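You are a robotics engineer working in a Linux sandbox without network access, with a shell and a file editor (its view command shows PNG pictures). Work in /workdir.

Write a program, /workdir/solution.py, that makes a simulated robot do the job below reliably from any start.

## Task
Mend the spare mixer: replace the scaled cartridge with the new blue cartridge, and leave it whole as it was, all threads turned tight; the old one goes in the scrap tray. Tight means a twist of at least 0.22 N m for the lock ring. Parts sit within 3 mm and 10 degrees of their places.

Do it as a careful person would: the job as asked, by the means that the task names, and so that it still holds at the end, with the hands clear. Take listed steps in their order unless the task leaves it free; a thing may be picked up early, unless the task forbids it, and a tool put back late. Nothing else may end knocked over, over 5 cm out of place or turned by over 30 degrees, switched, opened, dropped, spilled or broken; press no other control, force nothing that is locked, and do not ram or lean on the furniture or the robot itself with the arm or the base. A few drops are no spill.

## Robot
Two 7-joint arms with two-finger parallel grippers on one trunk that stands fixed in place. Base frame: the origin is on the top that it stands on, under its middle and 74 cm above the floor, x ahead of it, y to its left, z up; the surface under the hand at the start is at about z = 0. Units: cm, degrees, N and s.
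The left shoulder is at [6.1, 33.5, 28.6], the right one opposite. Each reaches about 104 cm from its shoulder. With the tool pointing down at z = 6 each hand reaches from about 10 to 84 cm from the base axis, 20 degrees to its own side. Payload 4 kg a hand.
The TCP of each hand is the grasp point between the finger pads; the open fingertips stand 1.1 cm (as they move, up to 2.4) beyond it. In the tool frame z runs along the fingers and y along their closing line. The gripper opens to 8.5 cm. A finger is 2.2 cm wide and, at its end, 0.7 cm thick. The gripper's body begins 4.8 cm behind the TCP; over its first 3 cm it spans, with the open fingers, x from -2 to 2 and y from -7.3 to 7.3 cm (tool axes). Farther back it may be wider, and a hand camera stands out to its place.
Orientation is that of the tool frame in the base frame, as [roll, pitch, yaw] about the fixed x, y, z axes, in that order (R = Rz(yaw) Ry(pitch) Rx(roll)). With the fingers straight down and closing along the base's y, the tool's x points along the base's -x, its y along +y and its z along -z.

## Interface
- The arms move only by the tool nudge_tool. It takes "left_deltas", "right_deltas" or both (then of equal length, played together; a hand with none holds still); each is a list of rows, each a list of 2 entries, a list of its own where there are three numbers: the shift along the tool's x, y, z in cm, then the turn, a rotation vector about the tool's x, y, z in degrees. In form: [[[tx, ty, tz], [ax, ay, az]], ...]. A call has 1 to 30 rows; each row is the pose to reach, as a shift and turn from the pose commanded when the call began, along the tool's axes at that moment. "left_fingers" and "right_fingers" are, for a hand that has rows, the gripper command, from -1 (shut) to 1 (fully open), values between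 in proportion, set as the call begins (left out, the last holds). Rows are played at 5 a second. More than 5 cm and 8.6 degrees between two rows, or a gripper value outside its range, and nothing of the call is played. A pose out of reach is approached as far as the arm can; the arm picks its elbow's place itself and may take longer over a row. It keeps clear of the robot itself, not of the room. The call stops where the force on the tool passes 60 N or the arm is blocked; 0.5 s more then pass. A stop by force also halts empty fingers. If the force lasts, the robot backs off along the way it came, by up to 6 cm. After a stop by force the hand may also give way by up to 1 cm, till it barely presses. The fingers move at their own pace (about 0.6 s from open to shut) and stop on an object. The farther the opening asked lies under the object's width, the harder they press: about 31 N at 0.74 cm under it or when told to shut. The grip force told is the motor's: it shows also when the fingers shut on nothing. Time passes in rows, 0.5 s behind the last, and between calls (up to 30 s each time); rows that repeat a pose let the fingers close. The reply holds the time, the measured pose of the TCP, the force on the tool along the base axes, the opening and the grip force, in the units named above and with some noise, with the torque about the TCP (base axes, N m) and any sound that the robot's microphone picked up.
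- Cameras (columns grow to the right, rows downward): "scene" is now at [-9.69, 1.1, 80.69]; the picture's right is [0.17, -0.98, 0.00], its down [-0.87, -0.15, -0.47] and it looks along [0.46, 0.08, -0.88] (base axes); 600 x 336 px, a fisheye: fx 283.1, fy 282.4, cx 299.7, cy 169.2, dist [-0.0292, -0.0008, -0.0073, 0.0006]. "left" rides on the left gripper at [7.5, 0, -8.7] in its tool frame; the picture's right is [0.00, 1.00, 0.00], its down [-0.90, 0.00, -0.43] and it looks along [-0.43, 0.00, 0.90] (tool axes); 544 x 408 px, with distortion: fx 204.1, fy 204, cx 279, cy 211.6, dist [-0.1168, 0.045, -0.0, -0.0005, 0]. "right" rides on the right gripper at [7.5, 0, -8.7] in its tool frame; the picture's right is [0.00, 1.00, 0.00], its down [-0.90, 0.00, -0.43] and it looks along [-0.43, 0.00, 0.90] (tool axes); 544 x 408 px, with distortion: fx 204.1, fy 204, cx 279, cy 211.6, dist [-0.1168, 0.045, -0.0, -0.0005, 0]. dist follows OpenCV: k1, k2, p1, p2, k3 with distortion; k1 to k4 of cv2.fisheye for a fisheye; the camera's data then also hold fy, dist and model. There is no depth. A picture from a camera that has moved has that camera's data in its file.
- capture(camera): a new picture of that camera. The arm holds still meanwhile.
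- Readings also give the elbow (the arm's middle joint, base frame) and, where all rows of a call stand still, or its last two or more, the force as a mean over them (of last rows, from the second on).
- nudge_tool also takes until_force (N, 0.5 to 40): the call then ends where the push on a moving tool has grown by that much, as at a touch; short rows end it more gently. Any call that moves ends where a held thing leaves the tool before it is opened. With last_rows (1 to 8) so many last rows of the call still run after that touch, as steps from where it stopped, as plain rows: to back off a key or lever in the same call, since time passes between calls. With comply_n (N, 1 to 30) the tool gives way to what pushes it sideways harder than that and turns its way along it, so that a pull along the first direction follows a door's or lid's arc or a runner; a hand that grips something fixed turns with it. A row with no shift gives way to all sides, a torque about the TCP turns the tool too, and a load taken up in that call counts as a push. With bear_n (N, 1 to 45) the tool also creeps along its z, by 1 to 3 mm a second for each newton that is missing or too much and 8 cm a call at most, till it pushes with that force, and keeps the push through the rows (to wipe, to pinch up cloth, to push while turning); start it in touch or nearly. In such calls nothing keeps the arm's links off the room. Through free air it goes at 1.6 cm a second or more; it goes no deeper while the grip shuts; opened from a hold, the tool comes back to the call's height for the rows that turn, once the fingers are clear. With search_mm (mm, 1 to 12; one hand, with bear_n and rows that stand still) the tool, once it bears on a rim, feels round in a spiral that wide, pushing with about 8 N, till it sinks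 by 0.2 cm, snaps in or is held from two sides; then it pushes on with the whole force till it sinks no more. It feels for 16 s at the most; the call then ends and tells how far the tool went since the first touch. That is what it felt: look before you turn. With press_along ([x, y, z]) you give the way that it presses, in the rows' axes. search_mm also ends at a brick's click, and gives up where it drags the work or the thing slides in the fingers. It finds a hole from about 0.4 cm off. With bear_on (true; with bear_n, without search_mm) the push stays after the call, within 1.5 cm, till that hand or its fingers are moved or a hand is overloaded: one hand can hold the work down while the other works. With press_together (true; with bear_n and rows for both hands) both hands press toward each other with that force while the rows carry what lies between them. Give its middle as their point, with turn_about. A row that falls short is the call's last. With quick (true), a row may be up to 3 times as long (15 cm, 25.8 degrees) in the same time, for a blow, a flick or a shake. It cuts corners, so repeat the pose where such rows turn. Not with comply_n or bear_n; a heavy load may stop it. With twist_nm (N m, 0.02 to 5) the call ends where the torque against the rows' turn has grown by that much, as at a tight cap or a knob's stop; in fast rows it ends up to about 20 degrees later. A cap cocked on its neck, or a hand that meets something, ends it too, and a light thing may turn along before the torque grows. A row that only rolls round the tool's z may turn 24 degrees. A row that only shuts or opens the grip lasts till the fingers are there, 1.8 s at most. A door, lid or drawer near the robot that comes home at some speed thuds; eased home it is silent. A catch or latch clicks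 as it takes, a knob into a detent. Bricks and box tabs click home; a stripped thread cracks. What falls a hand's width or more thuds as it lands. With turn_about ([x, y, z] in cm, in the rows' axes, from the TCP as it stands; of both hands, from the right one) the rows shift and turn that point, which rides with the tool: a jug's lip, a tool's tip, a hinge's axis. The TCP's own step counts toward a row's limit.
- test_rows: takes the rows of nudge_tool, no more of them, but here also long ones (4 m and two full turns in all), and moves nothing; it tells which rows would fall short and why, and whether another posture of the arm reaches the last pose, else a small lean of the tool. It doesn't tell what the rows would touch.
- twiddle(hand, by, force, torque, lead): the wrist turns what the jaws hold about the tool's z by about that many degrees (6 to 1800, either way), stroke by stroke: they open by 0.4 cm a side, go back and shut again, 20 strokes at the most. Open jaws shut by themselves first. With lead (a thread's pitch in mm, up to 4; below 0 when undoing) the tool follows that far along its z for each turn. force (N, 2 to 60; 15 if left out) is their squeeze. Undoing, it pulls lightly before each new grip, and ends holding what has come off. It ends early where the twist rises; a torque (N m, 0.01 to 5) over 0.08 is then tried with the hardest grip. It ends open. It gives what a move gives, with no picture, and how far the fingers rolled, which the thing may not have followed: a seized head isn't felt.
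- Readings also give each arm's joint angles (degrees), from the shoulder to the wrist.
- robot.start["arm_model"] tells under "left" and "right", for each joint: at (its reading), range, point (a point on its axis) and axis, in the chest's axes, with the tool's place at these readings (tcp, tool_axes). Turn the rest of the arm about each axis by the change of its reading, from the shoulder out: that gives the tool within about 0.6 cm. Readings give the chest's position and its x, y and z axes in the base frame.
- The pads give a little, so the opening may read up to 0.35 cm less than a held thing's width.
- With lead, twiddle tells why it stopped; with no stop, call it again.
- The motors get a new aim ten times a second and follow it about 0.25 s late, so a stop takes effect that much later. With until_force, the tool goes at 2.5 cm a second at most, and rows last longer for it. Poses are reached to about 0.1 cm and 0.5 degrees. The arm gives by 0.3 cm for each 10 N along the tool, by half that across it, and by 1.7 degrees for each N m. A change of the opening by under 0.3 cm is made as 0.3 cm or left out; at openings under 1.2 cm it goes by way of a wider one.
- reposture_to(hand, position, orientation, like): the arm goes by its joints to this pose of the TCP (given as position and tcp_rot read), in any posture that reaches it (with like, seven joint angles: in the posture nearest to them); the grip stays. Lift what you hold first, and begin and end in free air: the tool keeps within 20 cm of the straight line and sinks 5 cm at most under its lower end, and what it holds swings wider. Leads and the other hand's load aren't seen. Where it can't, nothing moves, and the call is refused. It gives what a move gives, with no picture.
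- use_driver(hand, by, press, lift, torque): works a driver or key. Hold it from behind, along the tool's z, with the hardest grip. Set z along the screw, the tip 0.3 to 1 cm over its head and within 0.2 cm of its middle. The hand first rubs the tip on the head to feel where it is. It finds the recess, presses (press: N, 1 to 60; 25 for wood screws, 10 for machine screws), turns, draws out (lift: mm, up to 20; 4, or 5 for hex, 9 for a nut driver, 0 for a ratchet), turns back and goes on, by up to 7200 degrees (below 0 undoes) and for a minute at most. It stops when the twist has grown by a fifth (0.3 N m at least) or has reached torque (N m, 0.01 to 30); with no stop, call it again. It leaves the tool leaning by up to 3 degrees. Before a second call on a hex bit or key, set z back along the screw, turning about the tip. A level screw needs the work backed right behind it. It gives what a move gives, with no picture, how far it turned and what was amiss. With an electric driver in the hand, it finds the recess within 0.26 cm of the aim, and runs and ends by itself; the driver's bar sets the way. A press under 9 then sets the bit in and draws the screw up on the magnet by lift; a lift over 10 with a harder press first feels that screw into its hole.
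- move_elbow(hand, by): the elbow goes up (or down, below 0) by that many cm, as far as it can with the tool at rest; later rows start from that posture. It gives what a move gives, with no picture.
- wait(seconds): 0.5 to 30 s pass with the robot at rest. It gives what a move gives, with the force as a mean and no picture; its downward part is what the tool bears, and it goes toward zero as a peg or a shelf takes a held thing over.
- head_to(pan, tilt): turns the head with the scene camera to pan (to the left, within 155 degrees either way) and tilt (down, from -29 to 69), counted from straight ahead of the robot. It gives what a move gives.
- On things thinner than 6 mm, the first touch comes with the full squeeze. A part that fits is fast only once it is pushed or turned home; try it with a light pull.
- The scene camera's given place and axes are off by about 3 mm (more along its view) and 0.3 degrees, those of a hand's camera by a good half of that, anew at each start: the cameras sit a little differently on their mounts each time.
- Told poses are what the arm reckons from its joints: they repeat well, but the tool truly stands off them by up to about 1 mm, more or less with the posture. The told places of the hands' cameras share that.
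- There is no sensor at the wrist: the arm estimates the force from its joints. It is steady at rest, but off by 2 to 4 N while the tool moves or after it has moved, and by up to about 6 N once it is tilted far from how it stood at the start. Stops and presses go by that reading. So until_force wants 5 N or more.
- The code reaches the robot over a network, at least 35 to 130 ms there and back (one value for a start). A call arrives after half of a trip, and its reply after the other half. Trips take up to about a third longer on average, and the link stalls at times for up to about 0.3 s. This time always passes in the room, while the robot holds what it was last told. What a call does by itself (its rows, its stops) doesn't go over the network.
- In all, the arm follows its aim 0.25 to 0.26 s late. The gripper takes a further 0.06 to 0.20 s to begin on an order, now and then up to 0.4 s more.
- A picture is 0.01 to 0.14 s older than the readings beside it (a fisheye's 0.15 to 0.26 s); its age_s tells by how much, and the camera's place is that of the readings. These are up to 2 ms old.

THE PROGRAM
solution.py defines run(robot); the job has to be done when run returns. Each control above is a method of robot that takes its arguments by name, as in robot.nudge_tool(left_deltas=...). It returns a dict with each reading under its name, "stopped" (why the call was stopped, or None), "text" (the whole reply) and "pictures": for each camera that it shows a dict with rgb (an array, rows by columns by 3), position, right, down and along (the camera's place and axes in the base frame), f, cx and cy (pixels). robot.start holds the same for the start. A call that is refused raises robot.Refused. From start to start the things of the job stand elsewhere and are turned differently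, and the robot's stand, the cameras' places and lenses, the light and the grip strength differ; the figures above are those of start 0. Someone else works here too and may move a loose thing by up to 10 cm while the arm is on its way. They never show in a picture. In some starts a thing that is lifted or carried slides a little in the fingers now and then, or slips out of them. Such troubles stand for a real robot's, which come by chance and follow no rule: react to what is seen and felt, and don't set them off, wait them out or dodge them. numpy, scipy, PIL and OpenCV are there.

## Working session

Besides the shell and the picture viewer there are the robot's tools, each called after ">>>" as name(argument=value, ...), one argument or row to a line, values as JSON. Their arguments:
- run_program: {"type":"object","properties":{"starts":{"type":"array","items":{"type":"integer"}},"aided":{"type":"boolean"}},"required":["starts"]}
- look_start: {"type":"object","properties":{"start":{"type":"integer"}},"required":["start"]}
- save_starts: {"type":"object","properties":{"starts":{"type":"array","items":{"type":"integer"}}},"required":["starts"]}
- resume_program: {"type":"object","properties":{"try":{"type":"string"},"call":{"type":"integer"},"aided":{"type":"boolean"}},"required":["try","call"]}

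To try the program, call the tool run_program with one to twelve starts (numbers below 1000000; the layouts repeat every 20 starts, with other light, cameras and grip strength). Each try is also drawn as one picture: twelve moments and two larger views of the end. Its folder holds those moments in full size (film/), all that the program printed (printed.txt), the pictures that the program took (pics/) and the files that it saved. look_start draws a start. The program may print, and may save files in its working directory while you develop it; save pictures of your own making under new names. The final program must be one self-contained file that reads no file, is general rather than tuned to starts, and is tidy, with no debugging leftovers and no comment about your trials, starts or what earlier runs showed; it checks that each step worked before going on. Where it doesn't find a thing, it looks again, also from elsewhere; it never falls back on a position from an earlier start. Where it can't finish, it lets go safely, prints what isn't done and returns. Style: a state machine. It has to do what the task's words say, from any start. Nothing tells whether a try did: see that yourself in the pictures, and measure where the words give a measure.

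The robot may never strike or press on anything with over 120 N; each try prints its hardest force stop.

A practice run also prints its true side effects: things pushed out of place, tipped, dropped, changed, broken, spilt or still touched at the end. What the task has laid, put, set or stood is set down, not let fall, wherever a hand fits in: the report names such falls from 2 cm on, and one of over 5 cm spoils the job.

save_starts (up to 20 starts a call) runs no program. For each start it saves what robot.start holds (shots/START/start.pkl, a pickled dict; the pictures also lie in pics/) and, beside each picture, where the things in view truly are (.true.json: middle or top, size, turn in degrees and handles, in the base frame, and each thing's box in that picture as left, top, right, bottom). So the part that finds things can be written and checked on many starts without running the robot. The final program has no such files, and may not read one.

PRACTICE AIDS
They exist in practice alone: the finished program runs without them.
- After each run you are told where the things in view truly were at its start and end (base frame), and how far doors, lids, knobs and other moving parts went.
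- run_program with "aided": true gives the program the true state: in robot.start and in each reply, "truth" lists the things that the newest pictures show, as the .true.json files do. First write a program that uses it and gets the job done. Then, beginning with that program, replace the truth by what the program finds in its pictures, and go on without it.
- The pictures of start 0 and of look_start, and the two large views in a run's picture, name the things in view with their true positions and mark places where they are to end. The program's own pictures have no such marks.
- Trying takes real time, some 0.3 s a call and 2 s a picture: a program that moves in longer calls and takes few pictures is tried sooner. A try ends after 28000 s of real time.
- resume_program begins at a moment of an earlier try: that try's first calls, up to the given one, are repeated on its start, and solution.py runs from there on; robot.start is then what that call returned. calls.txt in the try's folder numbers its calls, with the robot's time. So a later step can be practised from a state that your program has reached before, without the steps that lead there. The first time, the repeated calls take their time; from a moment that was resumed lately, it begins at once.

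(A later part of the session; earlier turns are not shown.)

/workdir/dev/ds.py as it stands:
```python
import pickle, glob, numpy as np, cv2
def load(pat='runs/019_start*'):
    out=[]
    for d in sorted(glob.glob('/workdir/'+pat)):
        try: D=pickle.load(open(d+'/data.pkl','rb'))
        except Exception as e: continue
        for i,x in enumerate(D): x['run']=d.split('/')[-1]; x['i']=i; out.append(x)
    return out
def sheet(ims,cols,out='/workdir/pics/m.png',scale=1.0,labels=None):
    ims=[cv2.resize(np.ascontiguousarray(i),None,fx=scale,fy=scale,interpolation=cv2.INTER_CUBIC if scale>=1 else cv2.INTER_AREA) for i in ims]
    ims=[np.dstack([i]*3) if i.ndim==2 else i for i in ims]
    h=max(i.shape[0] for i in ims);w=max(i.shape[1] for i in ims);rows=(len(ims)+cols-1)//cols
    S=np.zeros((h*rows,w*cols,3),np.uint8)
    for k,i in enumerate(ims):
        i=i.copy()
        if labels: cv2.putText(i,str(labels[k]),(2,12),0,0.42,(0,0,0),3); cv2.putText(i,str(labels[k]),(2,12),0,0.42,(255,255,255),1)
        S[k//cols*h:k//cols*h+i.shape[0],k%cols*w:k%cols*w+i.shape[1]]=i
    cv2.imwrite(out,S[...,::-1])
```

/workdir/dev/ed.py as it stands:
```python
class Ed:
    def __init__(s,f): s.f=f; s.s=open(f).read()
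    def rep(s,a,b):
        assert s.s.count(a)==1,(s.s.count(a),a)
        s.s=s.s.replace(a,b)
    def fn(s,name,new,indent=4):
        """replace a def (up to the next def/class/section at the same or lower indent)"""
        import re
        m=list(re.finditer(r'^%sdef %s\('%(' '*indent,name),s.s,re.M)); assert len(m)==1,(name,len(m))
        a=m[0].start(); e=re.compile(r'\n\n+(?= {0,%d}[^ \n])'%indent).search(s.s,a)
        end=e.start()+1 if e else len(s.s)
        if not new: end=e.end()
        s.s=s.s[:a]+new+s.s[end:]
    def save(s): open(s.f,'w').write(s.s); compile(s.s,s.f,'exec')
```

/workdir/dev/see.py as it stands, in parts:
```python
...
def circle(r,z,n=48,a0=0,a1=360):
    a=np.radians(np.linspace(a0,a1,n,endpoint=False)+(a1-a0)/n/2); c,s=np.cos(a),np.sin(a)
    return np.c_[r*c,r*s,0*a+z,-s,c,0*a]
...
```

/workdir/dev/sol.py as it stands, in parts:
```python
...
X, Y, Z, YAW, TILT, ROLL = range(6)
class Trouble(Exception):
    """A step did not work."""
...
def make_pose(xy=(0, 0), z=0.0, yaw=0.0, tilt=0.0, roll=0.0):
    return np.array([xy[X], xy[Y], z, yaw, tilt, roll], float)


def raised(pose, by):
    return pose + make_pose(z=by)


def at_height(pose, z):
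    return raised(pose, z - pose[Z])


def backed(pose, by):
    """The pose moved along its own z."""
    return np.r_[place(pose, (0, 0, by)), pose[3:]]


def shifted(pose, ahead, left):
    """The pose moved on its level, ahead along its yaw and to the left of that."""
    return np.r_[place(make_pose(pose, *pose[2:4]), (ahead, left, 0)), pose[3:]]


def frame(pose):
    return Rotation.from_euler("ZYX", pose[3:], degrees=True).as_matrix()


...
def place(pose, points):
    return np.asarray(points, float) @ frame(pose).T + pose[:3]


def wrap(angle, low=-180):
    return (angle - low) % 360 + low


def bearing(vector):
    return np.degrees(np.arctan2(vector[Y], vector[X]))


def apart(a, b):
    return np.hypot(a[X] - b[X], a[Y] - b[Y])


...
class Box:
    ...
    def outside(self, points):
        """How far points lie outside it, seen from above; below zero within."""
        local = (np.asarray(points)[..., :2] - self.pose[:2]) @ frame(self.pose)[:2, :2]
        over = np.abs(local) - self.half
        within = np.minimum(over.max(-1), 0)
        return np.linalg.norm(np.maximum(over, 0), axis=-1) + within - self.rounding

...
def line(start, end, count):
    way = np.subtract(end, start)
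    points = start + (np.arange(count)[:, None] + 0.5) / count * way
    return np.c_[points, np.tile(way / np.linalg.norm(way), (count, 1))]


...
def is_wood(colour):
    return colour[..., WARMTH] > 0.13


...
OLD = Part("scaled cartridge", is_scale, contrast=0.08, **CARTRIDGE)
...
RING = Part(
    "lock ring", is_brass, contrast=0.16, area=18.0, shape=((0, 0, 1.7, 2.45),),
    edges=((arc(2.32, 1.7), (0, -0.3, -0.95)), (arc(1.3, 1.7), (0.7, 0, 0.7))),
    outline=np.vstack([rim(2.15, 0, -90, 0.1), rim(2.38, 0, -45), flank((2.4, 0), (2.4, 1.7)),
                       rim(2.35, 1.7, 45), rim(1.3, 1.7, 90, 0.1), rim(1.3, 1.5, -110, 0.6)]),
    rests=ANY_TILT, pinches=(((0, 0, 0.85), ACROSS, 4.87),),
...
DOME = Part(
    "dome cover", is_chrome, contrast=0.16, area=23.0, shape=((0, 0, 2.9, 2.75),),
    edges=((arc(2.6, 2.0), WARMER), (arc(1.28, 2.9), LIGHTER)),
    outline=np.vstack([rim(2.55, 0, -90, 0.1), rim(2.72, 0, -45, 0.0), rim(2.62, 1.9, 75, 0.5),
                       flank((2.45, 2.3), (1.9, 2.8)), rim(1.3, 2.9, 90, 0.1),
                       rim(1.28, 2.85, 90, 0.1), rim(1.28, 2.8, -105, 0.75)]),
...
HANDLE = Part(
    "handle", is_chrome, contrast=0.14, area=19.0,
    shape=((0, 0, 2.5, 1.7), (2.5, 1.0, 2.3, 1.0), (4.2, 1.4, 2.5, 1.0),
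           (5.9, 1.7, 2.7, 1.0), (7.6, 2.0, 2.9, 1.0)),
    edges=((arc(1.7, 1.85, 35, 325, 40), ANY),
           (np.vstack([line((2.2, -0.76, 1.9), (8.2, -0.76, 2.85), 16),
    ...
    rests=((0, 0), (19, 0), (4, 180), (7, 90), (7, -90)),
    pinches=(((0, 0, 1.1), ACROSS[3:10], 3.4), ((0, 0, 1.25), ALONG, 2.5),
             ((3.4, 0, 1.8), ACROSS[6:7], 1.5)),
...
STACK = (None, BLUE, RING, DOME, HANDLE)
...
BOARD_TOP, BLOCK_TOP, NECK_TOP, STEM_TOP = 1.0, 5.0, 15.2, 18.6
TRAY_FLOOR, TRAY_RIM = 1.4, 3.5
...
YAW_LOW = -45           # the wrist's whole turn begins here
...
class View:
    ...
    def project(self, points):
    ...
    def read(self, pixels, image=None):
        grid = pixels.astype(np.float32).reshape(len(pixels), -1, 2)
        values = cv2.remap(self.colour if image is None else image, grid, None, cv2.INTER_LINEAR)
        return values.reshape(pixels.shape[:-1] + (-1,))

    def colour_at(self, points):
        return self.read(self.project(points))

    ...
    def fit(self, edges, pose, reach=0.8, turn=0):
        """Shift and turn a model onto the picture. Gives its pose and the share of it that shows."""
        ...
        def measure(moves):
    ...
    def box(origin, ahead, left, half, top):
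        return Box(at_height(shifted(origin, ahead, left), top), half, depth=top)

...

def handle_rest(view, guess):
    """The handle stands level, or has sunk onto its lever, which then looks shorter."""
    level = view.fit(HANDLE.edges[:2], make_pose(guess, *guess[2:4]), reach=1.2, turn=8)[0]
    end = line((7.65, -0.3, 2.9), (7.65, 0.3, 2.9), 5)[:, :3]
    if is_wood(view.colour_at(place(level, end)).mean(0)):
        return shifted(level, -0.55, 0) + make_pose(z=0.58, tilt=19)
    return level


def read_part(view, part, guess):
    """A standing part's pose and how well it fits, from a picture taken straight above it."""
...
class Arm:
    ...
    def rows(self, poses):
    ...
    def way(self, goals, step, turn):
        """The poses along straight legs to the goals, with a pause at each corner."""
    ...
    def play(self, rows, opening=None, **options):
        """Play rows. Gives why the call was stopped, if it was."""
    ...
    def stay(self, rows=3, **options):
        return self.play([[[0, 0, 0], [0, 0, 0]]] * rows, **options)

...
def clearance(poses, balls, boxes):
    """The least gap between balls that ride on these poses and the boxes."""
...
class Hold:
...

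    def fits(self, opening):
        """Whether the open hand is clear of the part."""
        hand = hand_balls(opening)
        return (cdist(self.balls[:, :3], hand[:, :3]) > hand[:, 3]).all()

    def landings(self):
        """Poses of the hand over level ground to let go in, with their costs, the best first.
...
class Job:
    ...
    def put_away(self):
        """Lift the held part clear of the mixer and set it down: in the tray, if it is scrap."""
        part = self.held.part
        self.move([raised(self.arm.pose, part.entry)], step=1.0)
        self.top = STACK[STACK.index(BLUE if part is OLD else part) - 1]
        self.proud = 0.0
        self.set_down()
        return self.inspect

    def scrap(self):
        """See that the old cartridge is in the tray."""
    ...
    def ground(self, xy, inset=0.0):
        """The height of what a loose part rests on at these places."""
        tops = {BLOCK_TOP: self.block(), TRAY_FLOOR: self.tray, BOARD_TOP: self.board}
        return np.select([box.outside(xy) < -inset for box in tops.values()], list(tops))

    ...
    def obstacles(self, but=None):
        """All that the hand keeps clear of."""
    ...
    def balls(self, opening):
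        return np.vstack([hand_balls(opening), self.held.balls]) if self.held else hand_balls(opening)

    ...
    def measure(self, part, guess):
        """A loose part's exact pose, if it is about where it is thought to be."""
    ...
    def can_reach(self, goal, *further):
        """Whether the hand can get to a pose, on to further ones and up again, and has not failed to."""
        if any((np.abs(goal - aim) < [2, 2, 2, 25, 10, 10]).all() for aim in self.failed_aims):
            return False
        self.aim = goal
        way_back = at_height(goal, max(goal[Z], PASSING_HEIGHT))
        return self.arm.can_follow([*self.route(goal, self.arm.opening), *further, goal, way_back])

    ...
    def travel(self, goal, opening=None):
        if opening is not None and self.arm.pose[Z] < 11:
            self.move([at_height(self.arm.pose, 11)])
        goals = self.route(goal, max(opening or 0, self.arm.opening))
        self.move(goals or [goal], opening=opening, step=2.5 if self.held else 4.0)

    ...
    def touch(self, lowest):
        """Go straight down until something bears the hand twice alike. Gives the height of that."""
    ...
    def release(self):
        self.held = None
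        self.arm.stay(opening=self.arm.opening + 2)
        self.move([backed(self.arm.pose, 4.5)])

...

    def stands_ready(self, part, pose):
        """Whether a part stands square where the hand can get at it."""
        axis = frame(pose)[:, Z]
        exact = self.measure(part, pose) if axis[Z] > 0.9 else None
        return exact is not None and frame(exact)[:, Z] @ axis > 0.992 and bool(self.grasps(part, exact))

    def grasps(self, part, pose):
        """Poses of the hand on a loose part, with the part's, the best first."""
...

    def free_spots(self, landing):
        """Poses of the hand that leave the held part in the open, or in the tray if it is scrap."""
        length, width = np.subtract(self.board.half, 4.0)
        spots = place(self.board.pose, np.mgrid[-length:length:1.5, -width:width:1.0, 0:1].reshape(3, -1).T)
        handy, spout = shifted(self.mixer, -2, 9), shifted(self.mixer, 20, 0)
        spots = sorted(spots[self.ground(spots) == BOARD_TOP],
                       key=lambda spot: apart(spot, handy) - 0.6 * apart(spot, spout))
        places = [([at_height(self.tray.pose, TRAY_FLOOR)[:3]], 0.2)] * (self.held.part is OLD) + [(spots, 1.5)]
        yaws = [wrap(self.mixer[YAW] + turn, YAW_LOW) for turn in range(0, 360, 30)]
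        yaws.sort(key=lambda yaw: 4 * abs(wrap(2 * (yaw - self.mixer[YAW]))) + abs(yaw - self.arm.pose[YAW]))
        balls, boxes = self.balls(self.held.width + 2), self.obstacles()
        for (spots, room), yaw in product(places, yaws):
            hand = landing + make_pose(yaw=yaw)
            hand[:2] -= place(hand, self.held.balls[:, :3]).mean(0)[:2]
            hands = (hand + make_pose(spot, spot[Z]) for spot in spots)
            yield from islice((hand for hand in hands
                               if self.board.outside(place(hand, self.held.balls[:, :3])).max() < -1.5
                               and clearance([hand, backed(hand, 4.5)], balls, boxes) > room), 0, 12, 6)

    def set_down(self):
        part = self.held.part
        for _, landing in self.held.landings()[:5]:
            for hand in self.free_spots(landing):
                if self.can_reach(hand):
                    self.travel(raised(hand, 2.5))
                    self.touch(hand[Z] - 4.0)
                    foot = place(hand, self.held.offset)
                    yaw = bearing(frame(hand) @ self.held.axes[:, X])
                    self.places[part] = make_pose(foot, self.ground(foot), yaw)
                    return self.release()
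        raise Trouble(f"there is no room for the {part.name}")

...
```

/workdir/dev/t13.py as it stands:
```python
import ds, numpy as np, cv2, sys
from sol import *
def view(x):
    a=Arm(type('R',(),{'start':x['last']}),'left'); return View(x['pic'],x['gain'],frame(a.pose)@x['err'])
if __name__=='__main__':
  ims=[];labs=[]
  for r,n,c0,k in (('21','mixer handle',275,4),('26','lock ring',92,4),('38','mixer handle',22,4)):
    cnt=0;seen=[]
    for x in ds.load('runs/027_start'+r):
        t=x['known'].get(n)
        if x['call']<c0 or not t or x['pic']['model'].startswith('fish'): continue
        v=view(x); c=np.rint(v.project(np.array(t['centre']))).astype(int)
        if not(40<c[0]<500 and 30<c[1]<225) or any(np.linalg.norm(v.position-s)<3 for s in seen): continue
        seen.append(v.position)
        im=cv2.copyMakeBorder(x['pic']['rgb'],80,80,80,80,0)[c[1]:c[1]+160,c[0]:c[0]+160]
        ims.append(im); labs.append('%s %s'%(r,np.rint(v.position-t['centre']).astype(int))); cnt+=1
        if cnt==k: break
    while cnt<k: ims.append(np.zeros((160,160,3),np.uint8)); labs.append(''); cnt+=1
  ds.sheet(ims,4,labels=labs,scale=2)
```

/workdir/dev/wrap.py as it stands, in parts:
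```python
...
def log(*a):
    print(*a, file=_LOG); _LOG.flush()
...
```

```bash
cd /workdir/runs; for r in 038* 039*; do sed -E 's/ q[0-9.]+\/[0-9.]+//g' $r/log.txt | grep -E "^ *(search|measure|stands_ready|touch|release|!! MOVED|grab)" | sed -E 's/ +/ /g' | cut -c1-140; echo; done | head -75
```

```text
 search handle [28.2 6.5 1.62 94.79 18.19 -5.59] TRUE [[27.6, 10.3, 1.9], -84.0, 19]
 measure handle [28.07 6.51 1.58 96.08 19. 0. ] err [ 0.08 -0.13] 0.1 tilt 19
 stands_ready False
 search handle [28.08 6.51 1.66 95.92 17.72 -0.55] TRUE [[27.6, 10.3, 1.9], -84.0, 19]
 measure handle [28.02 6.53 1.58 96.25 19. 0. ] err [ 0.04 -0.11] 0.3 tilt 19
 stands_ready False
 !! MOVED 863.5 mixer handle [27.6, 10.3, 1.9] -84.0 -> [27.6, 10.4, 2.5] -86.0 0
 touch 5.85 lowest 2.48
 !! MOVED 871.2 mixer handle [27.6, 10.4, 2.5] -86.0 -> [23.1, 10.4, 2.5] -86.0 0
 !! MOVED 873.2 mixer handle [23.1, 10.4, 2.5] -86.0 -> [22.7, 10.5, 2.5] -86.0 0
 search handle [ 23.35 7.08 1.23 91.89 -0.5 -14.87] TRUE [[22.7, 10.5, 2.5], -86.0, 0]
 measure handle [22.99 7.06 1. 94.48 0. 0. ] err [ 0.05 -0.06] 0.5 tilt 0
 stands_ready False
 !! MOVED 934.9 mixer handle [22.7, 10.5, 2.5] -86.0 -> [22.8, 10.9, 1.9] -84.0 19
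 !! MOVED 939.4 mixer handle [22.8, 10.9, 1.9] -84.0 -> [23.2, 11.0, 2.1] -81.0 25
 grab handle [23.08 7.11 3.66 45.5 -0.1 0.1 ] [ 0.16 -0.19 -2.46] 3.34
 touch 3.84 lowest -0.27 true-believed [ 0.16 0.77 1.14 9.36 22.61] off axis 
 !! MOVED 951.3 mixer handle [26.0, -3.4, 2.1] -35.0 -> [25.7, -3.5, 1.9] -44.0 18
 release [28.66 -5.1 8.26 89.1 11.2 -0.2 ]
 search handle [ 28.48 -6.18 1.71 136.19 18.12 -0.75] TRUE [[25.7, -3.5, 1.9], -44.0, 18]
 measure handle [ 27.99 -5.86 1. 135.1 0. 0. ] err [-0.35 0.19] -0.9 tilt 18
 stands_ready False
 grab handle [ 28.28 -6.02 4.12 136.4 -0.2 0. ] [-0.25 -0.01 -2.42] 3.38
 touch 3.57 lowest -0.6 true-believed [-0.01 0.21 -0.14 0.42 0.08] off axis 
 !! MOVED 1026.2 mixer handle [24.8, -1.5, 2.5] -90.0 -> [25.0, -1.2, 1.9] -89.0 19
 release [ 24.79 -6.97 7.82 89.8 -18.1 -0. ]
 search handle [25.02 -4.98 1.66 90.59 17.93 2.28] TRUE [[25.0, -1.2, 1.9], -89.0, 19]
 measure handle [25.15 -5. 1.58 90.46 19. 0. ] err [ 0.08 -0.12] -0.5 tilt 19
 stands_ready True

 search handle [ 17.91 -0.28 2.34 -9.92 -15.95 -177.18] TRUE [[21.5, -0.9, 1.9], 171.0, 166]
 stands_ready False
 !! MOVED 115.9 mixer handle [21.5, -0.9, 1.9] 171.0 -> [21.6, -0.4, 2.0] 179.0 165
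 grab handle [ 18.49 -0.13 3.6 214.1 -15.2 0.7 ] [ 0.25 -0.17 -1.33] 3.32
 touch 3.54 lowest -0.45 true-believed [ 0.38 1.2 6.41 7.94 136.01] off axis 
 !! MOVED 127.8 mixer handle [24.8, 18.4, 5.6] 179.0 -> [27.6, 20.6, 2.1] -174.0 176
 release [ 23.11 12.26 5.57 270.1 61.8 -0.2 ]
 search handle [ 24.15 20.16 3.4 5.54 -4.68 -177.49] TRUE [[27.6, 20.6, 2.1], -174.0, 176]
 stands_ready False
 grab handle [ 25.08 20.86 3.44 215.5 -45.2 0.1 ] [ 0.87 -0. -0.76] 3.35
 touch 3.75 lowest 1.42 true-believed [ 1.3 1.32 5.26 4.11 95.59] off axis 
 !! MOVED 208.6 mixer handle [25.0, -11.5, 6.1] 76.0 -> [23.6, -12.3, 4.5] 72.0 26
 !! MOVED 209.8 mixer handle [23.6, -12.3, 4.5] 72.0 -> [21.4, -12.5, 4.0] 50.0 20
 release [ 20.04 -12.24 4.43 210.5 80.2 0.4 ]
 !! MOVED 211.1 mixer handle [21.4, -12.5, 4.0] 50.0 -> [20.4, -14.1, 1.6] 37.0 26
 search handle [ 23.31 -11.74 1.75 215.98 24.76 -12.42] TRUE [[20.4, -14.2, 1.6], 35.0, 27]
 stands_ready False
 grab handle [ 23.08 -12.17 4.14 248.2 -0.1 0.2 ] [-0.47 0.04 -2.37] 3.32
 touch 3.6 lowest -0.62 true-believed [ 0.02 -0.02 -0.05 -1.87 1.88] off axis 
 !! MOVED 284.3 mixer handle [27.8, 7.5, 2.5] 59.0 -> [27.5, 7.4, 1.9] 61.0 19
 release [ 29.53 13.2 7.59 269.8 -27.4 0.2 ]
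 search handle [ 29.72 10.44 1.6 241.31 17.23 14.81] TRUE [[27.5, 7.4, 1.9], 61.0, 19]
 measure handle [ 29.35 10.66 1.58 240.27 19. 0. ] err [0.07 0.05] -0.7 tilt 19
 stands_ready False
 !! MOVED 351.1 mixer handle [27.5, 7.4, 1.9] 61.0 -> [27.7, 7.4, 1.9] 57.0 19
 search handle [ 29.86 10.76 1.52 236.15 17.6 -2.93] TRUE [[27.7, 7.6, 1.9], 55.0, 19]
 measure handle [ 29.95 10.67 1.58 236.1 19. 0. ] err [0.14 0.06] 1.1 tilt 19
 stands_ready False
 grab handle [29.97 11.13 3.8 71.2 29.9 -0.1 ] [ 0.82 -0.03 -2.15] 3.35
 search handle [ 30.11 11.29 1.63 238.82 18.74 2.52] TRUE [[28.0, 8.1, 1.9], 58.0, 18]
 measure handle [ 30.07 11.26 1.58 237.92 19. 0. ] err [0.12 0.05] -0.1 tilt 18
 stands_ready False
 grab handle [ 29.6 10.82 4.05 43.7 -14.7 0.2 ] [ 0.07 0.04 -2.51] 3.32
 touch 3.7 lowest -0.42 true-believed [-0.01 -0.14 -0.12 -0.4 -0.53] off axis 
 release [ 23.76 -14.52 8.15 89.2 3.8 0. ]
 search handle [ 23.75 -15. 0.96 283.47 -0.38 0.32] TRUE [[24.5, -18.3, 2.5], 103.0, 0]
 measure handle [ 23.79 -15.01 1. 282.65 0. 0. ] err [ 0.05 -0.01] -0.3 tilt 0
 stands_ready True
```

```bash
cd /workdir/dev; export OMP_NUM_THREADS=1 OPENBLAS_NUM_THREADS=1; cat > e17.py <<'E'
from ed import Ed
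e=Ed('sol.py')
e.fn('handle_rest','''def handle_rest(view, guess):
    """The handle stands level, or has sunk onto its lever, which then looks shorter."""
    level = view.fit(HANDLE.edges[:2], make_pose(guess, *guess[2:4]), reach=1.2, turn=8)[0]
    sunk = shifted(level, -0.55, 0) + make_pose(z=0.58, tilt=19)
    end = line((8.35, -0.3, 2.9), (8.35, 0.3, 2.9), 5)[:, :3]
    between = (view.project(place(level, end)) + view.project(place(sunk, end))) / 2
    return sunk if is_wood(view.read(between).mean(0)) else level
''',0)
e.rep("ACROSS[3:10]","ACROSS[4:9]")
e.fn('stands_ready','''    def stands_ready(self, part, pose):
        """Whether a part stands square where the hand can get at it."""
        exact = self.measure(part, pose) if frame(pose)[Z, Z] > 0.88 else None
        axis = X if part is HANDLE else Z
        return (exact is not None and frame(exact)[:, axis] @ frame(pose)[:, axis] > 0.992
                and any(self.can_reach(hand) for hand, _ in self.grasps(part, exact)))
''')
e.rep('''    def fits(self, opening):''','''    def settled(self, hand, level):
        """The part's pose once it is let go there and stands upright on that level."""
        return make_pose(place(hand, self.offset), level, bearing(frame(hand) @ self.axes[:, X]))

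    def fits(self, opening):''')
e.fn('free_spots','''    def landing_spots(self, landing):
        """Poses of the hand that leave the held part in the open, or in the tray if it is scrap."""
        length, width = np.subtract(self.board.half, 4.0)
        spots = place(self.board.pose, np.mgrid[-length:length:1.5, -width:width:1.0, 0:1].reshape(3, -1).T)
        handy, spout = shifted(self.mixer, -2, 9), shifted(self.mixer, 20, 0)
        spots = sorted(spots[self.ground(spots) == BOARD_TOP],
                       key=lambda spot: apart(spot, handy) - 0.6 * apart(spot, spout))
        in_tray = [at_height(self.tray.pose, TRAY_FLOOR)]
        yaws = [wrap(self.mixer[YAW] + turn, YAW_LOW) for turn in range(0, 360, 30)]
        yaws.sort(key=lambda yaw: 4 * abs(wrap(2 * (yaw - self.mixer[YAW]))) + abs(yaw - self.arm.pose[YAW]))
        for choice, yaw in product([in_tray, spots] if self.held.part is OLD else [spots], yaws):
            hand = landing + make_pose(yaw=yaw)
            hand[:2] -= place(hand, self.held.balls[:, :3]).mean(0)[:2]
            hands = (hand + make_pose(spot, spot[Z]) for spot in choice)
            yield from islice((hand for hand in hands if self.has_room(hand, choice is in_tray)), 0, 12, 6)

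    def has_room(self, hand, for_good):
        """Whether the held part can be let go at this pose and, if need be, taken up again."""
        part, settled = self.held.part, self.held.settled(hand, BOARD_TOP)
        points = np.vstack([place(hand, self.held.balls[:, :3]), place(settled, part.skin)])
        if self.board.outside(points).max() > -1.5:
            return False
        boxes = self.obstacles()
        if not for_good and any(box.outside(points).min() < 2 for box in boxes):
            return False
        room = clearance([hand, backed(hand, 4.5)], self.balls(self.held.width + 2), boxes)
        return room > 0.2 if for_good else room > 1.5 and bool(self.grasps(part, settled))
''')
e.fn('set_down','''    def set_down(self):
        for _, landing in self.held.landings()[:5]:
            for hand in self.landing_spots(landing):
                if self.can_reach(hand):
                    self.travel(raised(hand, 2.5))
                    self.touch(hand[Z] - 4.0)
                    level = self.ground(place(hand, self.held.offset))
                    self.places[self.held.part] = self.held.settled(hand, level)
                    return self.release()
        raise Trouble(f"there is no room for the {self.held.part.name}")
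''')
e.save()
E
python e17.py; cat > t25.py <<'E'
from t13 import *
import sol,glob
from multiprocessing import Pool
def run(d):
    out=[]
    for x in ds.load(d):
        t=x['known'].get('mixer handle')
        if not t or x['gain'] is None or x['pic']['model'].startswith('fish') or t['tilt']>22 or t['centre'][2]>7: continue
        p=make_pose(t['centre'],t['centre'][2],t['yaw']+180,t['tilt']); p[:3]=place(p,(-3.39,0,-1.45))
        v=view(x)
        if apart(v.position,p)>1.0 or v.position[2]>36: continue
        lev=1 if p[2]<3 else 5
        pose,q=read_part(v,HANDLE,make_pose(p[:2]+0.2,lev,p[YAW]+2))
        out.append((d[5:],x['call'],t['tilt'],round(pose[TILT]),round(float(q),2),round(float(v.position[2]),1),(pose-p)[:2].round(2)))
    return out
if __name__=='__main__':
    with Pool() as P: R=sum(P.map(run,[d[9:] for d in sorted(glob.glob('/workdir/runs/02[4-9]*')+glob.glob('/workdir/runs/03*'))],1),[])
    print(len(R),sum(r[2]>9 for r in R))
    for r in R:
        if abs(r[2]-r[3])>5 or r[4]<0.55: print(r)
E
python t25.py
```

```text
121 76
('034_start41', 173, 19, 0, 0.71, 19.7, array([-0.58,  0.02]))
('038_start2', 166, 18, 0, 0.6, 19.7, array([-0.42,  0.21]))
('038_start2', 169, 18, 0, 0.61, 19.7, array([-0.35,  0.19]))
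```

```bash
cd /workdir/dev; export OMP_NUM_THREADS=1; python - <<'E'
from t13 import *
ims=[]
for d,c in (('034_start41',173),('038_start2',166),('038_start2',169),('038_start2',213)):
    x=min(ds.load('runs/'+d),key=lambda x:abs(x['call']-c)); v=view(x); t=x['known']['mixer handle']
    p=make_pose(t['centre'],t['centre'][2],t['yaw']+180,t['tilt']); p[:3]=place(p,(-3.39,0,-1.45))
    level=v.fit(HANDLE.edges[:2],make_pose(p,1,p[YAW]),reach=1.2,turn=8)[0]; sunk=shifted(level,-0.55,0)+make_pose(z=0.58,tilt=19)
    end = line((8.35, -0.3, 2.9), (8.35, 0.3, 2.9), 5)[:, :3]
    a,b=v.project(place(level,end)),v.project(place(sunk,end)); print(v.read((a+b)/2).mean(0))
    im=cv2.resize(x['pic']['rgb'],None,fx=3,fy=3)
    for q in a: cv2.circle(im,tuple(np.int32(q*3+1)),1,(255,0,0))
    for q in b: cv2.circle(im,tuple(np.int32(q*3+1)),1,(0,255,0))
    ims.append(im[150:800,450:1250])
ds.sheet(ims,2,scale=0.8)
E
```

```text
[-0.19783773  0.12669429 -0.01128929]
[ 0.02535807  0.06537958 -0.01778024]
[-0.03223361  0.07229069 -0.01969805]
[-0.12598045  0.17591986 -0.01009399]
```

View /workdir/pics/m.png

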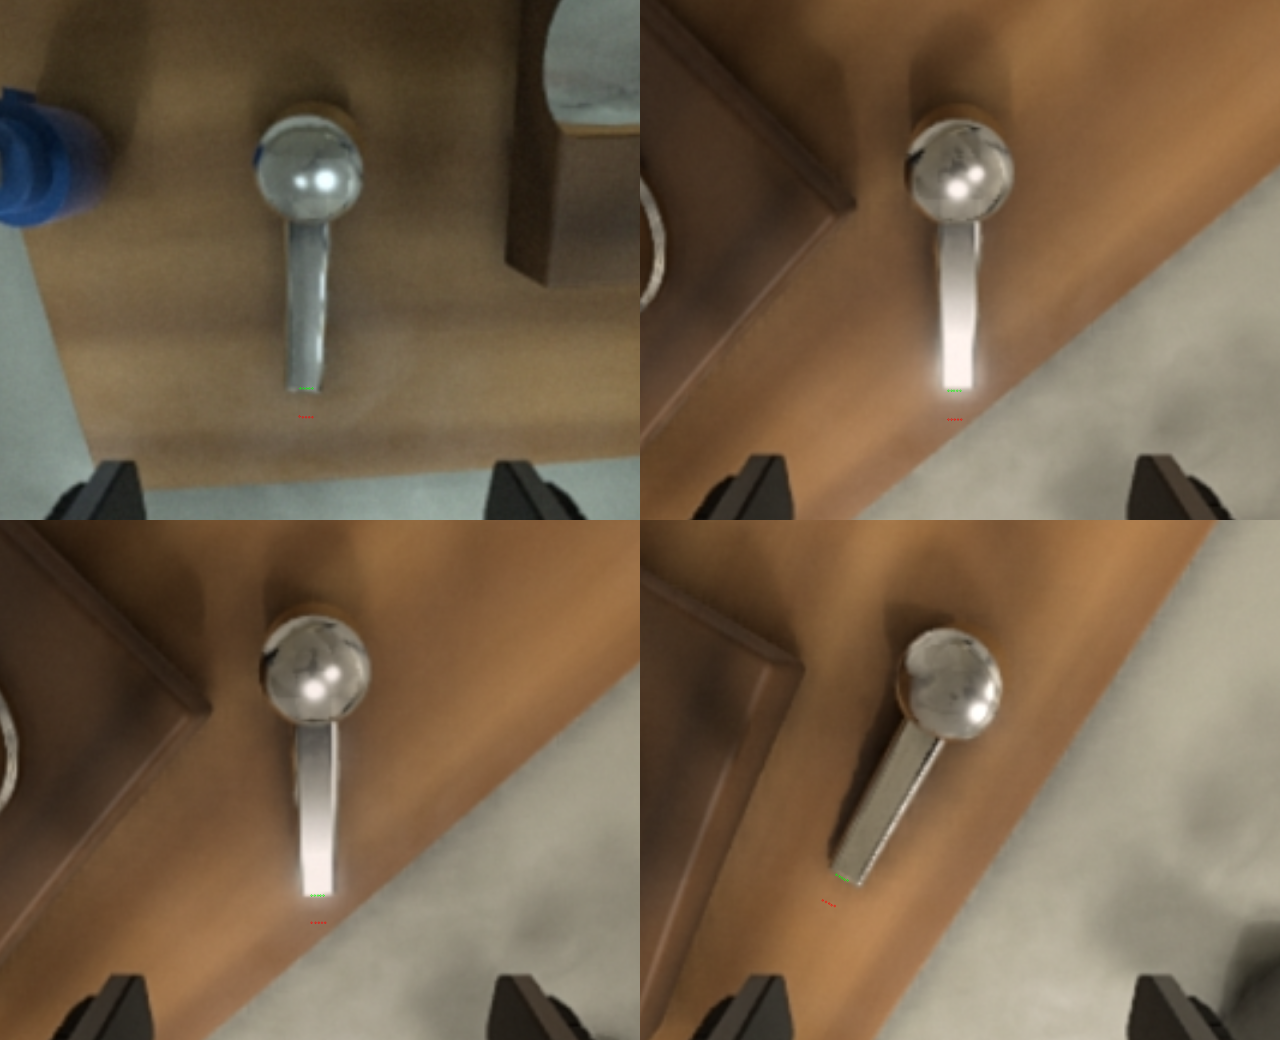

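```bash
cd /workdir/dev; export OMP_NUM_THREADS=1 OPENBLAS_NUM_THREADS=1; python - <<'E'
from ed import Ed
e=Ed('sol.py')
e.fn('handle_rest','''def handle_rest(view, guess):
    """The handle stands level, or has sunk onto its lever, which then looks shorter."""
    def sharpness(pose):
        along, across = np.meshgrid(np.arange(8.0, 8.75, 0.08), (-0.3, -0.1, 0.1, 0.3))
        end = view.colour_at(place(pose, np.dstack([along, across, 0 * along + 2.9]))).mean(0)
        return np.linalg.norm((end[3:] - end[:-3]) * [0.5, 3.5, 0], axis=1).max()

    level = view.fit(HANDLE.edges[:2], make_pose(guess, *guess[2:4]), reach=1.2, turn=8)[0]
    sunk = shifted(level, -0.55, 0) + make_pose(z=0.58, tilt=19)
    global DBG; DBG=(sharpness(level),sharpness(sunk))
    return max(level, sunk, key=sharpness)
''',0)
e.save()
E
sed -i 's/(pose-p)\[:2\].round(2)))/(pose-p)[:2].round(2),np.round(sol.DBG,2)))/' t25.py; cat >> t25.py <<'E'
    print(sorted([round(float(r[-1][0]/r[-1][1]),2) for r in R if r[2]<9])[:8], sorted([round(float(r[-1][1]/r[-1][0]),2) for r in R if r[2]>9])[:8])
E
python t25.py; sed -i '/global DBG/d' sol.py
```

```text
121 76
[7.0, 7.2, 8.2, 8.5, 9.25, 9.5, 10.25, 10.5] [3.5, 4.0, 4.94, 5.06, 5.11, 5.41, 5.41, 5.53]/workdir/dev/t25.py:21: RuntimeWarning: divide by zero encountered in scalar divide
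  print(sorted([round(float(r[-1][0]/r[-1][1]),2) for r in R if r[2]<9])[:8], sorted([round(float(r[-1][1]/r[-1][0]),2) for r in R if r[2]>9])[:8])
```

```bash
cd /workdir/dev; cat > prep_inject.py <<'E'

LIMIT = 1300
def prepare(job):
    rng = np.random.default_rng(int(abs(P.start['left_position'][0]) * 100) + globals().get('SEED', 0))
    plan = {(part, 'put_away') for part in (HANDLE, DOME, RING, OLD)} | {(part, 'put_on') for part in STACK[1:] if rng.random() < 0.3}
    follow = job.arm.follow
    def dropping(goals, step=4.0, **o):
        if job.held and step == 2.5 and (job.held.part, P.state) in plan:
            plan.remove((job.held.part, P.state))
            poses = job.arm.way(goals, 1.2, 8.0)
            gone = np.cumsum(np.linalg.norm(np.diff([job.arm.pose] + poses, axis=0)[:, :3], axis=1))
            d = rng.uniform(4, 19) if P.state == 'put_away' else rng.uniform(15, 30)
            k = min(int(np.searchsorted(gone, d)), len(poses) - 2)
            for a in range(0, k + 1, 25):
                if job.arm.play(job.arm.rows(poses[a:min(a + 25, k + 1)])): return job.arm.reply['stopped']
            log('   INJECT', job.held.part.name, poses[k][:3] - job.mixer[:3])
            job.arm.play(job.arm.rows([poses[k]] + [at_height(p, poses[k][Z]) for p in poses[k + 1:k + 3]]), opening=job.held.width + 1.0)
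            job.arm.stay(opening=0)
            return 'the held thing left the tool'
        return follow(goals, step, **o)
    job.arm.follow = dropping
E
cat > sr.py <<'E'
import sys,glob,re
# summary of recoveries: one line per drop, details only for long ones
for d in sorted(glob.glob('/workdir/runs/%s*'%sys.argv[1]),key=lambda s:int(re.findall(r'start(\d+)',s)[0])):
    L=open(d+'/log.txt').read().split('\n')
    print('==',d.split('/')[-1],([l for l in L if l.startswith('END')]+[''])[0][:16])
    st='';groups=[[]]
    for l in L:
        l=re.sub(r' q\d\.\d\d/\d+\.\d\d','',l).strip(); l=re.sub(r' +',' ',l)
        if re.match(r'[A-Z_]+ call',l): st=l.split()[0][:4]+'@'+l.split()[2]; continue
        show=l.startswith(('##','search','INJECT','drag')) or 'Error' in l or ('!! STOP' in l and 'torque grew' not in l and not st.startswith('PRES'))
        if st.startswith('RETR') and l.startswith(('grab','release')): show=True
        if st.startswith('RETR') and l.startswith('fallen') and float(l.split()[-2])<0.13: show=True
        if 'slipped' in l or 'is mended' in l: show=False
        if show:
            l=re.sub(r'(\d+\.\d)\d',r'\1',l) if not l.startswith('fallen') else l
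            l=re.sub(r'stopped in row \d+ \(left hand\): |; the commanded.*','',l)
            if l.startswith('INJECT') or 'left the tool' in l and not st.startswith('RETR'): groups.append([])
            groups[-1].append(st+' '+l[:125])
    n=int(sys.argv[2]) if len(sys.argv)>2 else 12
    for g in groups:
        if not g: continue
        ns=sum(' search' in l for l in g)
        if not any('##' in l or 'Error' in l or 'drag' in l or 'fallen' in l for l in g) and ns<=3 and len(sys.argv)<4:
            print('   ',g[0][:48],'->',[int(re.findall(r'(\d+)\]$',l)[0]) for l in g if ' search' in l])
        else:
            for l in g[:n]: print('  ',l)
            if len(g)>n: print('   ...',len(g),g[-1])
E
cat sol.py wrap.py prep_inject.py > ../solution.py
```

```text
(no output)
```

>>> run_program(
  starts=[1,7,9,10,12,13,14,15],
  aided=true,
)

```text
start 1: the program ran to its end; ended at 240 s after 197 calls; force stops 0; side effects: none; picture: runs/040_start1/film.png
truly, at the start (base frame, cm): blue cartridge middle [34.6, 26.5, 4.4], turned -15.0 degrees; dome cover middle [35.1, -1.5, 15.3], turned -90.0 degrees; mixer handle middle [35.1, 1.9, 18.5], turned -90.0 degrees; mixer scrap top [39.6, -19.5, 1.4], turned -90.0 degrees; spare mixer middle [35.1, 3.4, 8.1], turned -90.0 degrees; tidy tray middle [56.6, -14.0, 78.2], turned -90.0 degrees; tidy parts board middle [59.1, -14.0, 78.7], turned -90.0 degrees; mixer parts board middle [33.6, 1.0, 0.5], turned -90.0 degrees; sponge cradle middle [53.1, -34.0, 79.1], turned -95.0 degrees; scrap tray middle [39.6, -19.5, 2.3], turned -90.0 degrees
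truly, at the end (base frame, cm): blue cartridge middle [34.6, 26.5, 4.4], turned -15.0 degrees; lock ring middle [35.1, -1.5, 14.9], turned -90.0 degrees; dome cover middle [34.8, -2.2, 17.1], turned -88.0 degrees; mixer handle middle [26.0, -7.0, 1.9], turned -91.0 degrees; scaled cartridge middle [35.1, -1.7, 15.2], turned -90.0 degrees; mixer scrap top [39.6, -19.5, 1.4], turned -90.0 degrees; spare mixer middle [35.1, 3.3, 8.1], turned -90.0 degrees; mixer parts board middle [33.6, 1.0, 0.5], turned -90.0 degrees; scrap tray middle [39.6, -19.5, 2.3], turned -90.0 degrees; mixer leaflet middle [62.1, -22.8, 13.3], turned -93.0 degrees
put_away: the handle has slipped
put_away: the dome cover has slipped
inspect: the mixer is not where it was
survey: the mixer is not where it was
survey: the mixer is not where it was
survey: the mixer is not where it was
survey: the mixer is not where it was
survey: the mixer is not where it was
Not done: scaled cartridge, blue cartridge, lock ring, dome cover, handle not in place.

start 7: the program ran to its end; ended at 1034 s after 635 calls; force stops 0; side effects: mixer cartridge was dropped, not set down; mixer worn was dropped, not set down; mixer ring was dropped, not set down; mixer lever was dropped, not set down; picture: runs/040_start7/film.png
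truly, at the start (base frame, cm): blue cartridge middle [34.6, 20.3, 4.4], turned 50.0 degrees; dome cover middle [35.1, -6.5, 15.3], turned -90.0 degrees; mixer handle middle [35.1, -3.1, 18.5], turned -90.0 degrees; mixer scrap top [39.6, -24.5, 1.4], turned -90.0 degrees; mixer leaflet middle [59.8, -28.9, 13.3], turned -89.0 degrees; scrap tray middle [39.6, -24.5, 2.3], turned -90.0 degrees; spare mixer middle [35.1, -1.6, 8.1], turned -90.0 degrees; mixer parts board middle [33.6, -4.0, 0.5], turned -90.0 degrees; tidy tray middle [56.6, -19.0, 78.2], turned -90.0 degrees; tidy parts board middle [59.1, -19.0, 78.7], turned -90.0 degrees; square flask middle [54.6, 1.0, 83.0], turned -84.0 degrees
truly, at the end (base frame, cm): dome cover middle [35.2, -6.6, 15.3], turned -30.0 degrees; mixer handle middle [35.2, -3.2, 18.5], turned -90.0 degrees; scaled cartridge middle [39.8, -24.8, 4.8], turned 61.0 degrees; mixer scrap top [39.8, -24.7, 1.4], turned -90.0 degrees; spare mixer middle [35.1, -1.7, 8.1], turned -89.0 degrees; mixer parts board middle [33.6, -4.0, 0.5], turned -90.0 degrees; mixer leaflet middle [59.8, -28.9, 13.3], turned -89.0 degrees; scrap tray middle [39.8, -24.7, 2.3], turned -90.0 degrees
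put_away: the handle has slipped
put_away: the dome cover has slipped
put_away: the lock ring has slipped
put_away: the scaled cartridge has slipped
retrieve: the scaled cartridge has slipped
recover: the hand falls short
recover: the hand falls short
recover: stopped in row 7 (left hand): the arm was blocked; the commanded pose is now the measured one
recover: the hand falls short
recover: the hand falls short
put_on: the blue cartridge has slipped
put_on: the lock ring has slipped
The mixer is mended.

start 9: the program ran to its end; ended at 212 s after 183 calls; force stops 0; side effects: none; picture: runs/040_start9/film.png
truly, at the start (base frame, cm): blue cartridge middle [26.0, 17.7, 4.4], turned 86.0 degrees; dome cover middle [30.1, -6.5, 15.3], turned -90.0 degrees; mixer handle middle [30.1, -3.1, 18.5], turned -90.0 degrees; mixer scrap top [34.6, -24.5, 1.4], turned -90.0 degrees; spare mixer middle [30.1, -1.6, 8.1], turned -90.0 degrees; mixer parts board middle [28.6, -4.0, 0.5], turned -90.0 degrees; scrap tray middle [34.6, -24.5, 2.3], turned -90.0 degrees; mixer leaflet middle [55.0, -25.1, 13.3], turned -87.0 degrees; tidy parts board middle [54.1, -19.0, 78.7], turned -90.0 degrees
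truly, at the end (base frame, cm): blue cartridge middle [26.0, 17.7, 4.4], turned 86.0 degrees; lock ring middle [30.1, -6.5, 14.9], turned -90.0 degrees; dome cover middle [29.8, -7.0, 17.2], turned -87.0 degrees; mixer handle middle [19.8, -12.6, 1.9], turned -91.0 degrees; scaled cartridge middle [30.1, -6.6, 15.2], turned -90.0 degrees; mixer scrap top [34.6, -24.5, 1.4], turned -90.0 degrees; spare mixer middle [30.1, -1.6, 8.1], turned -90.0 degrees; mixer parts board middle [28.6, -4.0, 0.5], turned -90.0 degrees; scrap tray middle [34.6, -24.5, 2.3], turned -90.0 degrees; mixer leaflet middle [55.0, -25.1, 13.3], turned -87.0 degrees
put_away: the handle has slipped
put_away: the dome cover has slipped
inspect: the mixer is not where it was
survey: the mixer is not where it was
survey: the mixer is not where it was
survey: the mixer is not where it was
survey: the mixer is not where it was
survey: the mixer is not where it was
Not done: scaled cartridge, blue cartridge, lock ring, dome cover, handle not in place.

start 10: the program ran to its end; ended at 157 s after 175 calls; force stops 0; side effects: none; picture: runs/040_start10/film.png
truly, at the start (base frame, cm): blue cartridge middle [30.0, 28.0, 4.4], turned -21.0 degrees; dome cover middle [30.1, 3.5, 15.3], turned -90.0 degrees; mixer handle middle [30.1, 6.9, 18.5], turned -90.0 degrees; mixer scrap top [34.6, -14.5, 1.4], turned -90.0 degrees; mixer leaflet middle [56.1, -14.1, 13.3], turned -96.0 degrees; scrap tray middle [34.6, -14.5, 2.3], turned -90.0 degrees; spare mixer middle [30.1, 8.4, 8.1], turned -90.0 degrees; mixer parts board middle [28.6, 6.0, 0.5], turned -90.0 degrees
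truly, at the end (base frame, cm): blue cartridge middle [30.2, 28.2, 4.4], turned -20.0 degrees; dome cover middle [30.3, 3.6, 15.3], turned -90.0 degrees; mixer handle middle [20.5, -13.3, 1.9], turned -99.0 degrees; scaled cartridge middle [30.3, 3.5, 15.2], turned -90.0 degrees; mixer scrap top [34.8, -14.4, 1.4], turned -90.0 degrees; mixer parts board middle [28.8, 6.1, 0.5], turned -90.0 degrees; scrap tray middle [34.8, -14.4, 2.3], turned -90.0 degrees; spare mixer middle [30.3, 8.5, 8.1], turned -90.0 degrees; mixer leaflet middle [56.1, -14.1, 13.3], turned -96.0 degrees
put_away: the handle has slipped
inspect: no place to look from is in reach
recover: the hand falls short
recover: the hand falls short
recover: stopped in row 1 (left hand): the arm was blocked (upper arm on something outside); the commanded pose is now the measured one
recover: stopped in row 1 (left hand): the arm was blocked (upper arm on something outside); the commanded pose is now the measured one
recover: stopped in row 1 (left hand): the arm was blocked (upper arm on something outside); the commanded pose is now the measured one
recover: stopped in row 1 (left hand): the arm was blocked (upper arm on something outside); the commanded pose is now the measured one
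recover: stopped in row 1 (left hand): the arm was blocked (upper arm on something outside); the commanded pose is now the measured one
recover: the hand falls short
recover: the hand falls short
recover: the hand falls short
recover: the hand falls short
leave: the hand falls short
Not done: scaled cartridge, blue cartridge, lock ring, dome cover, handle not in place.

start 12: the program ran to its end; ended at 938 s after 676 calls; force stops 0; side effects: mixer ring was dropped, not set down; mixer lever was dropped, not set down; mixer worn was dropped, not set down; picture: runs/040_start12/film.png
truly, at the start (base frame, cm): blue cartridge middle [33.8, 22.9, 4.4], turned -60.0 degrees; dome cover middle [35.1, -6.5, 15.3], turned -90.0 degrees; mixer handle middle [35.1, -3.1, 18.5], turned -90.0 degrees; mixer scrap top [39.6, -24.5, 1.4], turned -90.0 degrees; mixer leaflet middle [58.5, -31.6, 13.3], turned -91.0 degrees; scrap tray middle [39.6, -24.5, 2.3], turned -90.0 degrees; spare mixer middle [35.1, -1.6, 8.1], turned -90.0 degrees; mixer parts board middle [33.6, -4.0, 0.5], turned -90.0 degrees; tidy parts board middle [59.1, -19.0, 78.7], turned -90.0 degrees; tidy tray middle [56.6, -19.0, 78.2], turned -90.0 degrees; square flask middle [54.6, 1.0, 83.0], turned -84.0 degrees
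truly, at the end (base frame, cm): dome cover middle [35.1, -6.6, 15.3], turned 53.0 degrees; mixer handle middle [35.2, -3.2, 18.5], turned -92.0 degrees; scaled cartridge middle [40.1, -25.3, 4.8], turned -73.0 degrees; mixer scrap top [39.9, -24.9, 1.4], turned -89.0 degrees; spare mixer middle [35.1, -1.7, 8.1], turned -90.0 degrees; mixer parts board middle [33.6, -4.0, 0.5], turned -90.0 degrees; mixer leaflet middle [58.5, -31.6, 13.3], turned -91.0 degrees; scrap tray middle [39.9, -24.9, 2.3], turned -89.0 degrees
put_away: the handle has slipped
put_away: the dome cover has slipped
put_away: the lock ring has slipped
put_away: the scaled cartridge has slipped
The mixer is mended.

start 13: the program ran to its end; ended at 152 s after 149 calls; force stops 0; side effects: none; picture: runs/040_start13/film.png
truly, at the start (base frame, cm): blue cartridge middle [30.0, 28.3, 4.4], turned 145.0 degrees; dome cover middle [35.1, -1.5, 15.3], turned -90.0 degrees; mixer handle middle [35.1, 1.9, 18.5], turned -90.0 degrees; mixer scrap top [39.6, -19.5, 1.4], turned -90.0 degrees; spare mixer middle [35.1, 3.4, 8.1], turned -90.0 degrees; scrap tray middle [39.6, -19.5, 2.3], turned -90.0 degrees; mixer parts board middle [33.6, 1.0, 0.5], turned -90.0 degrees; mixer leaflet middle [59.5, -34.1, 13.3], turned -88.0 degrees; tidy tray middle [56.6, -14.0, 78.2], turned -90.0 degrees
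truly, at the end (base frame, cm): blue cartridge middle [30.0, 28.3, 4.4], turned 145.0 degrees; dome cover middle [35.1, -1.5, 15.3], turned -90.0 degrees; mixer handle middle [22.0, 1.6, 1.9], turned 73.0 degrees; scaled cartridge middle [35.1, -1.6, 15.2], turned -90.0 degrees; mixer scrap top [39.6, -19.5, 1.4], turned -90.0 degrees; mixer parts board middle [33.6, 1.0, 0.5], turned -90.0 degrees; spare mixer middle [35.1, 3.4, 8.1], turned -90.0 degrees; scrap tray middle [39.6, -19.5, 2.3], turned -90.0 degrees; mixer leaflet middle [59.5, -34.1, 13.3], turned -88.0 degrees
put_away: the handle has slipped
inspect: no place to look from is in reach
recover: the hand falls short
recover: the hand falls short
recover: the hand falls short
recover: the hand falls short
recover: the hand falls short
recover: the hand falls short
leave: the hand falls short
Not done: scaled cartridge, blue cartridge, lock ring, dome cover, handle not in place.

start 14: the program ran to its end; ended at 1029 s after 671 calls; force stops 0; side effects: mixer lever was dropped, not set down; mixer worn was dropped, not set down; mixer ring was dropped, not set down; picture: runs/040_start14/film.png
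truly, at the start (base frame, cm): blue cartridge middle [31.4, 18.3, 4.4], turned 126.0 degrees; dome cover middle [30.1, -6.5, 15.3], turned -90.0 degrees; mixer handle middle [30.1, -3.1, 18.5], turned -90.0 degrees; mixer scrap top [34.6, -24.5, 1.4], turned -90.0 degrees; mixer leaflet middle [55.5, -35.7, 13.3], turned -96.0 degrees; spare mixer middle [30.1, -1.6, 8.1], turned -90.0 degrees; scrap tray middle [34.6, -24.5, 2.3], turned -90.0 degrees; mixer parts board middle [28.6, -4.0, 0.5], turned -90.0 degrees; tidy parts board middle [54.1, -19.0, 78.7], turned -90.0 degrees; tidy tray middle [51.6, -19.0, 78.2], turned -90.0 degrees
truly, at the end (base frame, cm): dome cover middle [30.1, -6.5, 15.3], turned -97.0 degrees; mixer handle middle [30.0, -3.1, 18.5], turned -88.0 degrees; scaled cartridge middle [33.7, -23.6, 4.8], turned -166.0 degrees; mixer scrap top [34.7, -24.6, 1.4], turned -91.0 degrees; spare mixer middle [30.1, -1.7, 8.1], turned -90.0 degrees; mixer parts board middle [28.6, -4.0, 0.5], turned -90.0 degrees; mixer leaflet middle [55.5, -35.7, 13.3], turned -96.0 degrees; scrap tray middle [34.7, -24.6, 2.3], turned -91.0 degrees
put_away: the handle has slipped
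retrieve: row 15 steps farther than a row can; nothing moved
put_away: the dome cover has slipped
put_away: the lock ring has slipped
put_away: the scaled cartridge has slipped
retrieve: the scaled cartridge has slipped
inspect: the hand falls short
retrieve: the scaled cartridge has slipped
The mixer is mended.

start 15: the program ran to its end; ended at 1501 s after 1094 calls; force stops 0; side effects: mixer ring was dropped, not set down; mixer lever was dropped, not set down; mixer worn was dropped, not set down; picture: runs/040_start15/film.png
truly, at the start (base frame, cm): blue cartridge middle [35.5, 35.0, 4.4], turned 178.0 degrees; dome cover middle [35.1, 8.5, 15.3], turned -90.0 degrees; mixer handle middle [35.1, 11.9, 18.5], turned -90.0 degrees; mixer scrap top [39.6, -9.5, 1.4], turned -90.0 degrees; spare mixer middle [35.1, 13.4, 8.1], turned -90.0 degrees; scrap tray middle [39.6, -9.5, 2.3], turned -90.0 degrees; mixer parts board middle [33.6, 11.0, 0.5], turned -90.0 degrees; mixer leaflet middle [62.2, -22.9, 13.3], turned -93.0 degrees; tidy tray middle [56.6, -4.0, 78.2], turned -90.0 degrees; tidy parts board middle [59.1, -4.0, 78.7], turned -90.0 degrees
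truly, at the end (base frame, cm): dome cover middle [35.2, 8.5, 15.3], turned -98.0 degrees; mixer handle middle [35.1, 11.9, 18.5], turned -88.0 degrees; scaled cartridge middle [39.7, -9.8, 4.8], turned -90.0 degrees; mixer scrap top [39.7, -9.5, 1.4], turned -90.0 degrees; spare mixer middle [35.2, 13.4, 8.1], turned -90.0 degrees; mixer parts board middle [33.7, 11.0, 0.5], turned -90.0 degrees; mixer leaflet middle [62.2, -22.9, 13.3], turned -93.0 degrees; scrap tray middle [39.7, -9.5, 2.3], turned -90.0 degrees
put_away: the handle has slipped
inspect: the hand falls short
inspect: the hand falls short
inspect: row 6 steps farther than a row can; nothing moved
put_away: the dome cover has slipped
put_away: the lock ring has slipped
put_away: the scaled cartridge has slipped
put_on: the lock ring has slipped
put_on: the dome cover has slipped
The mixer is mended.
```

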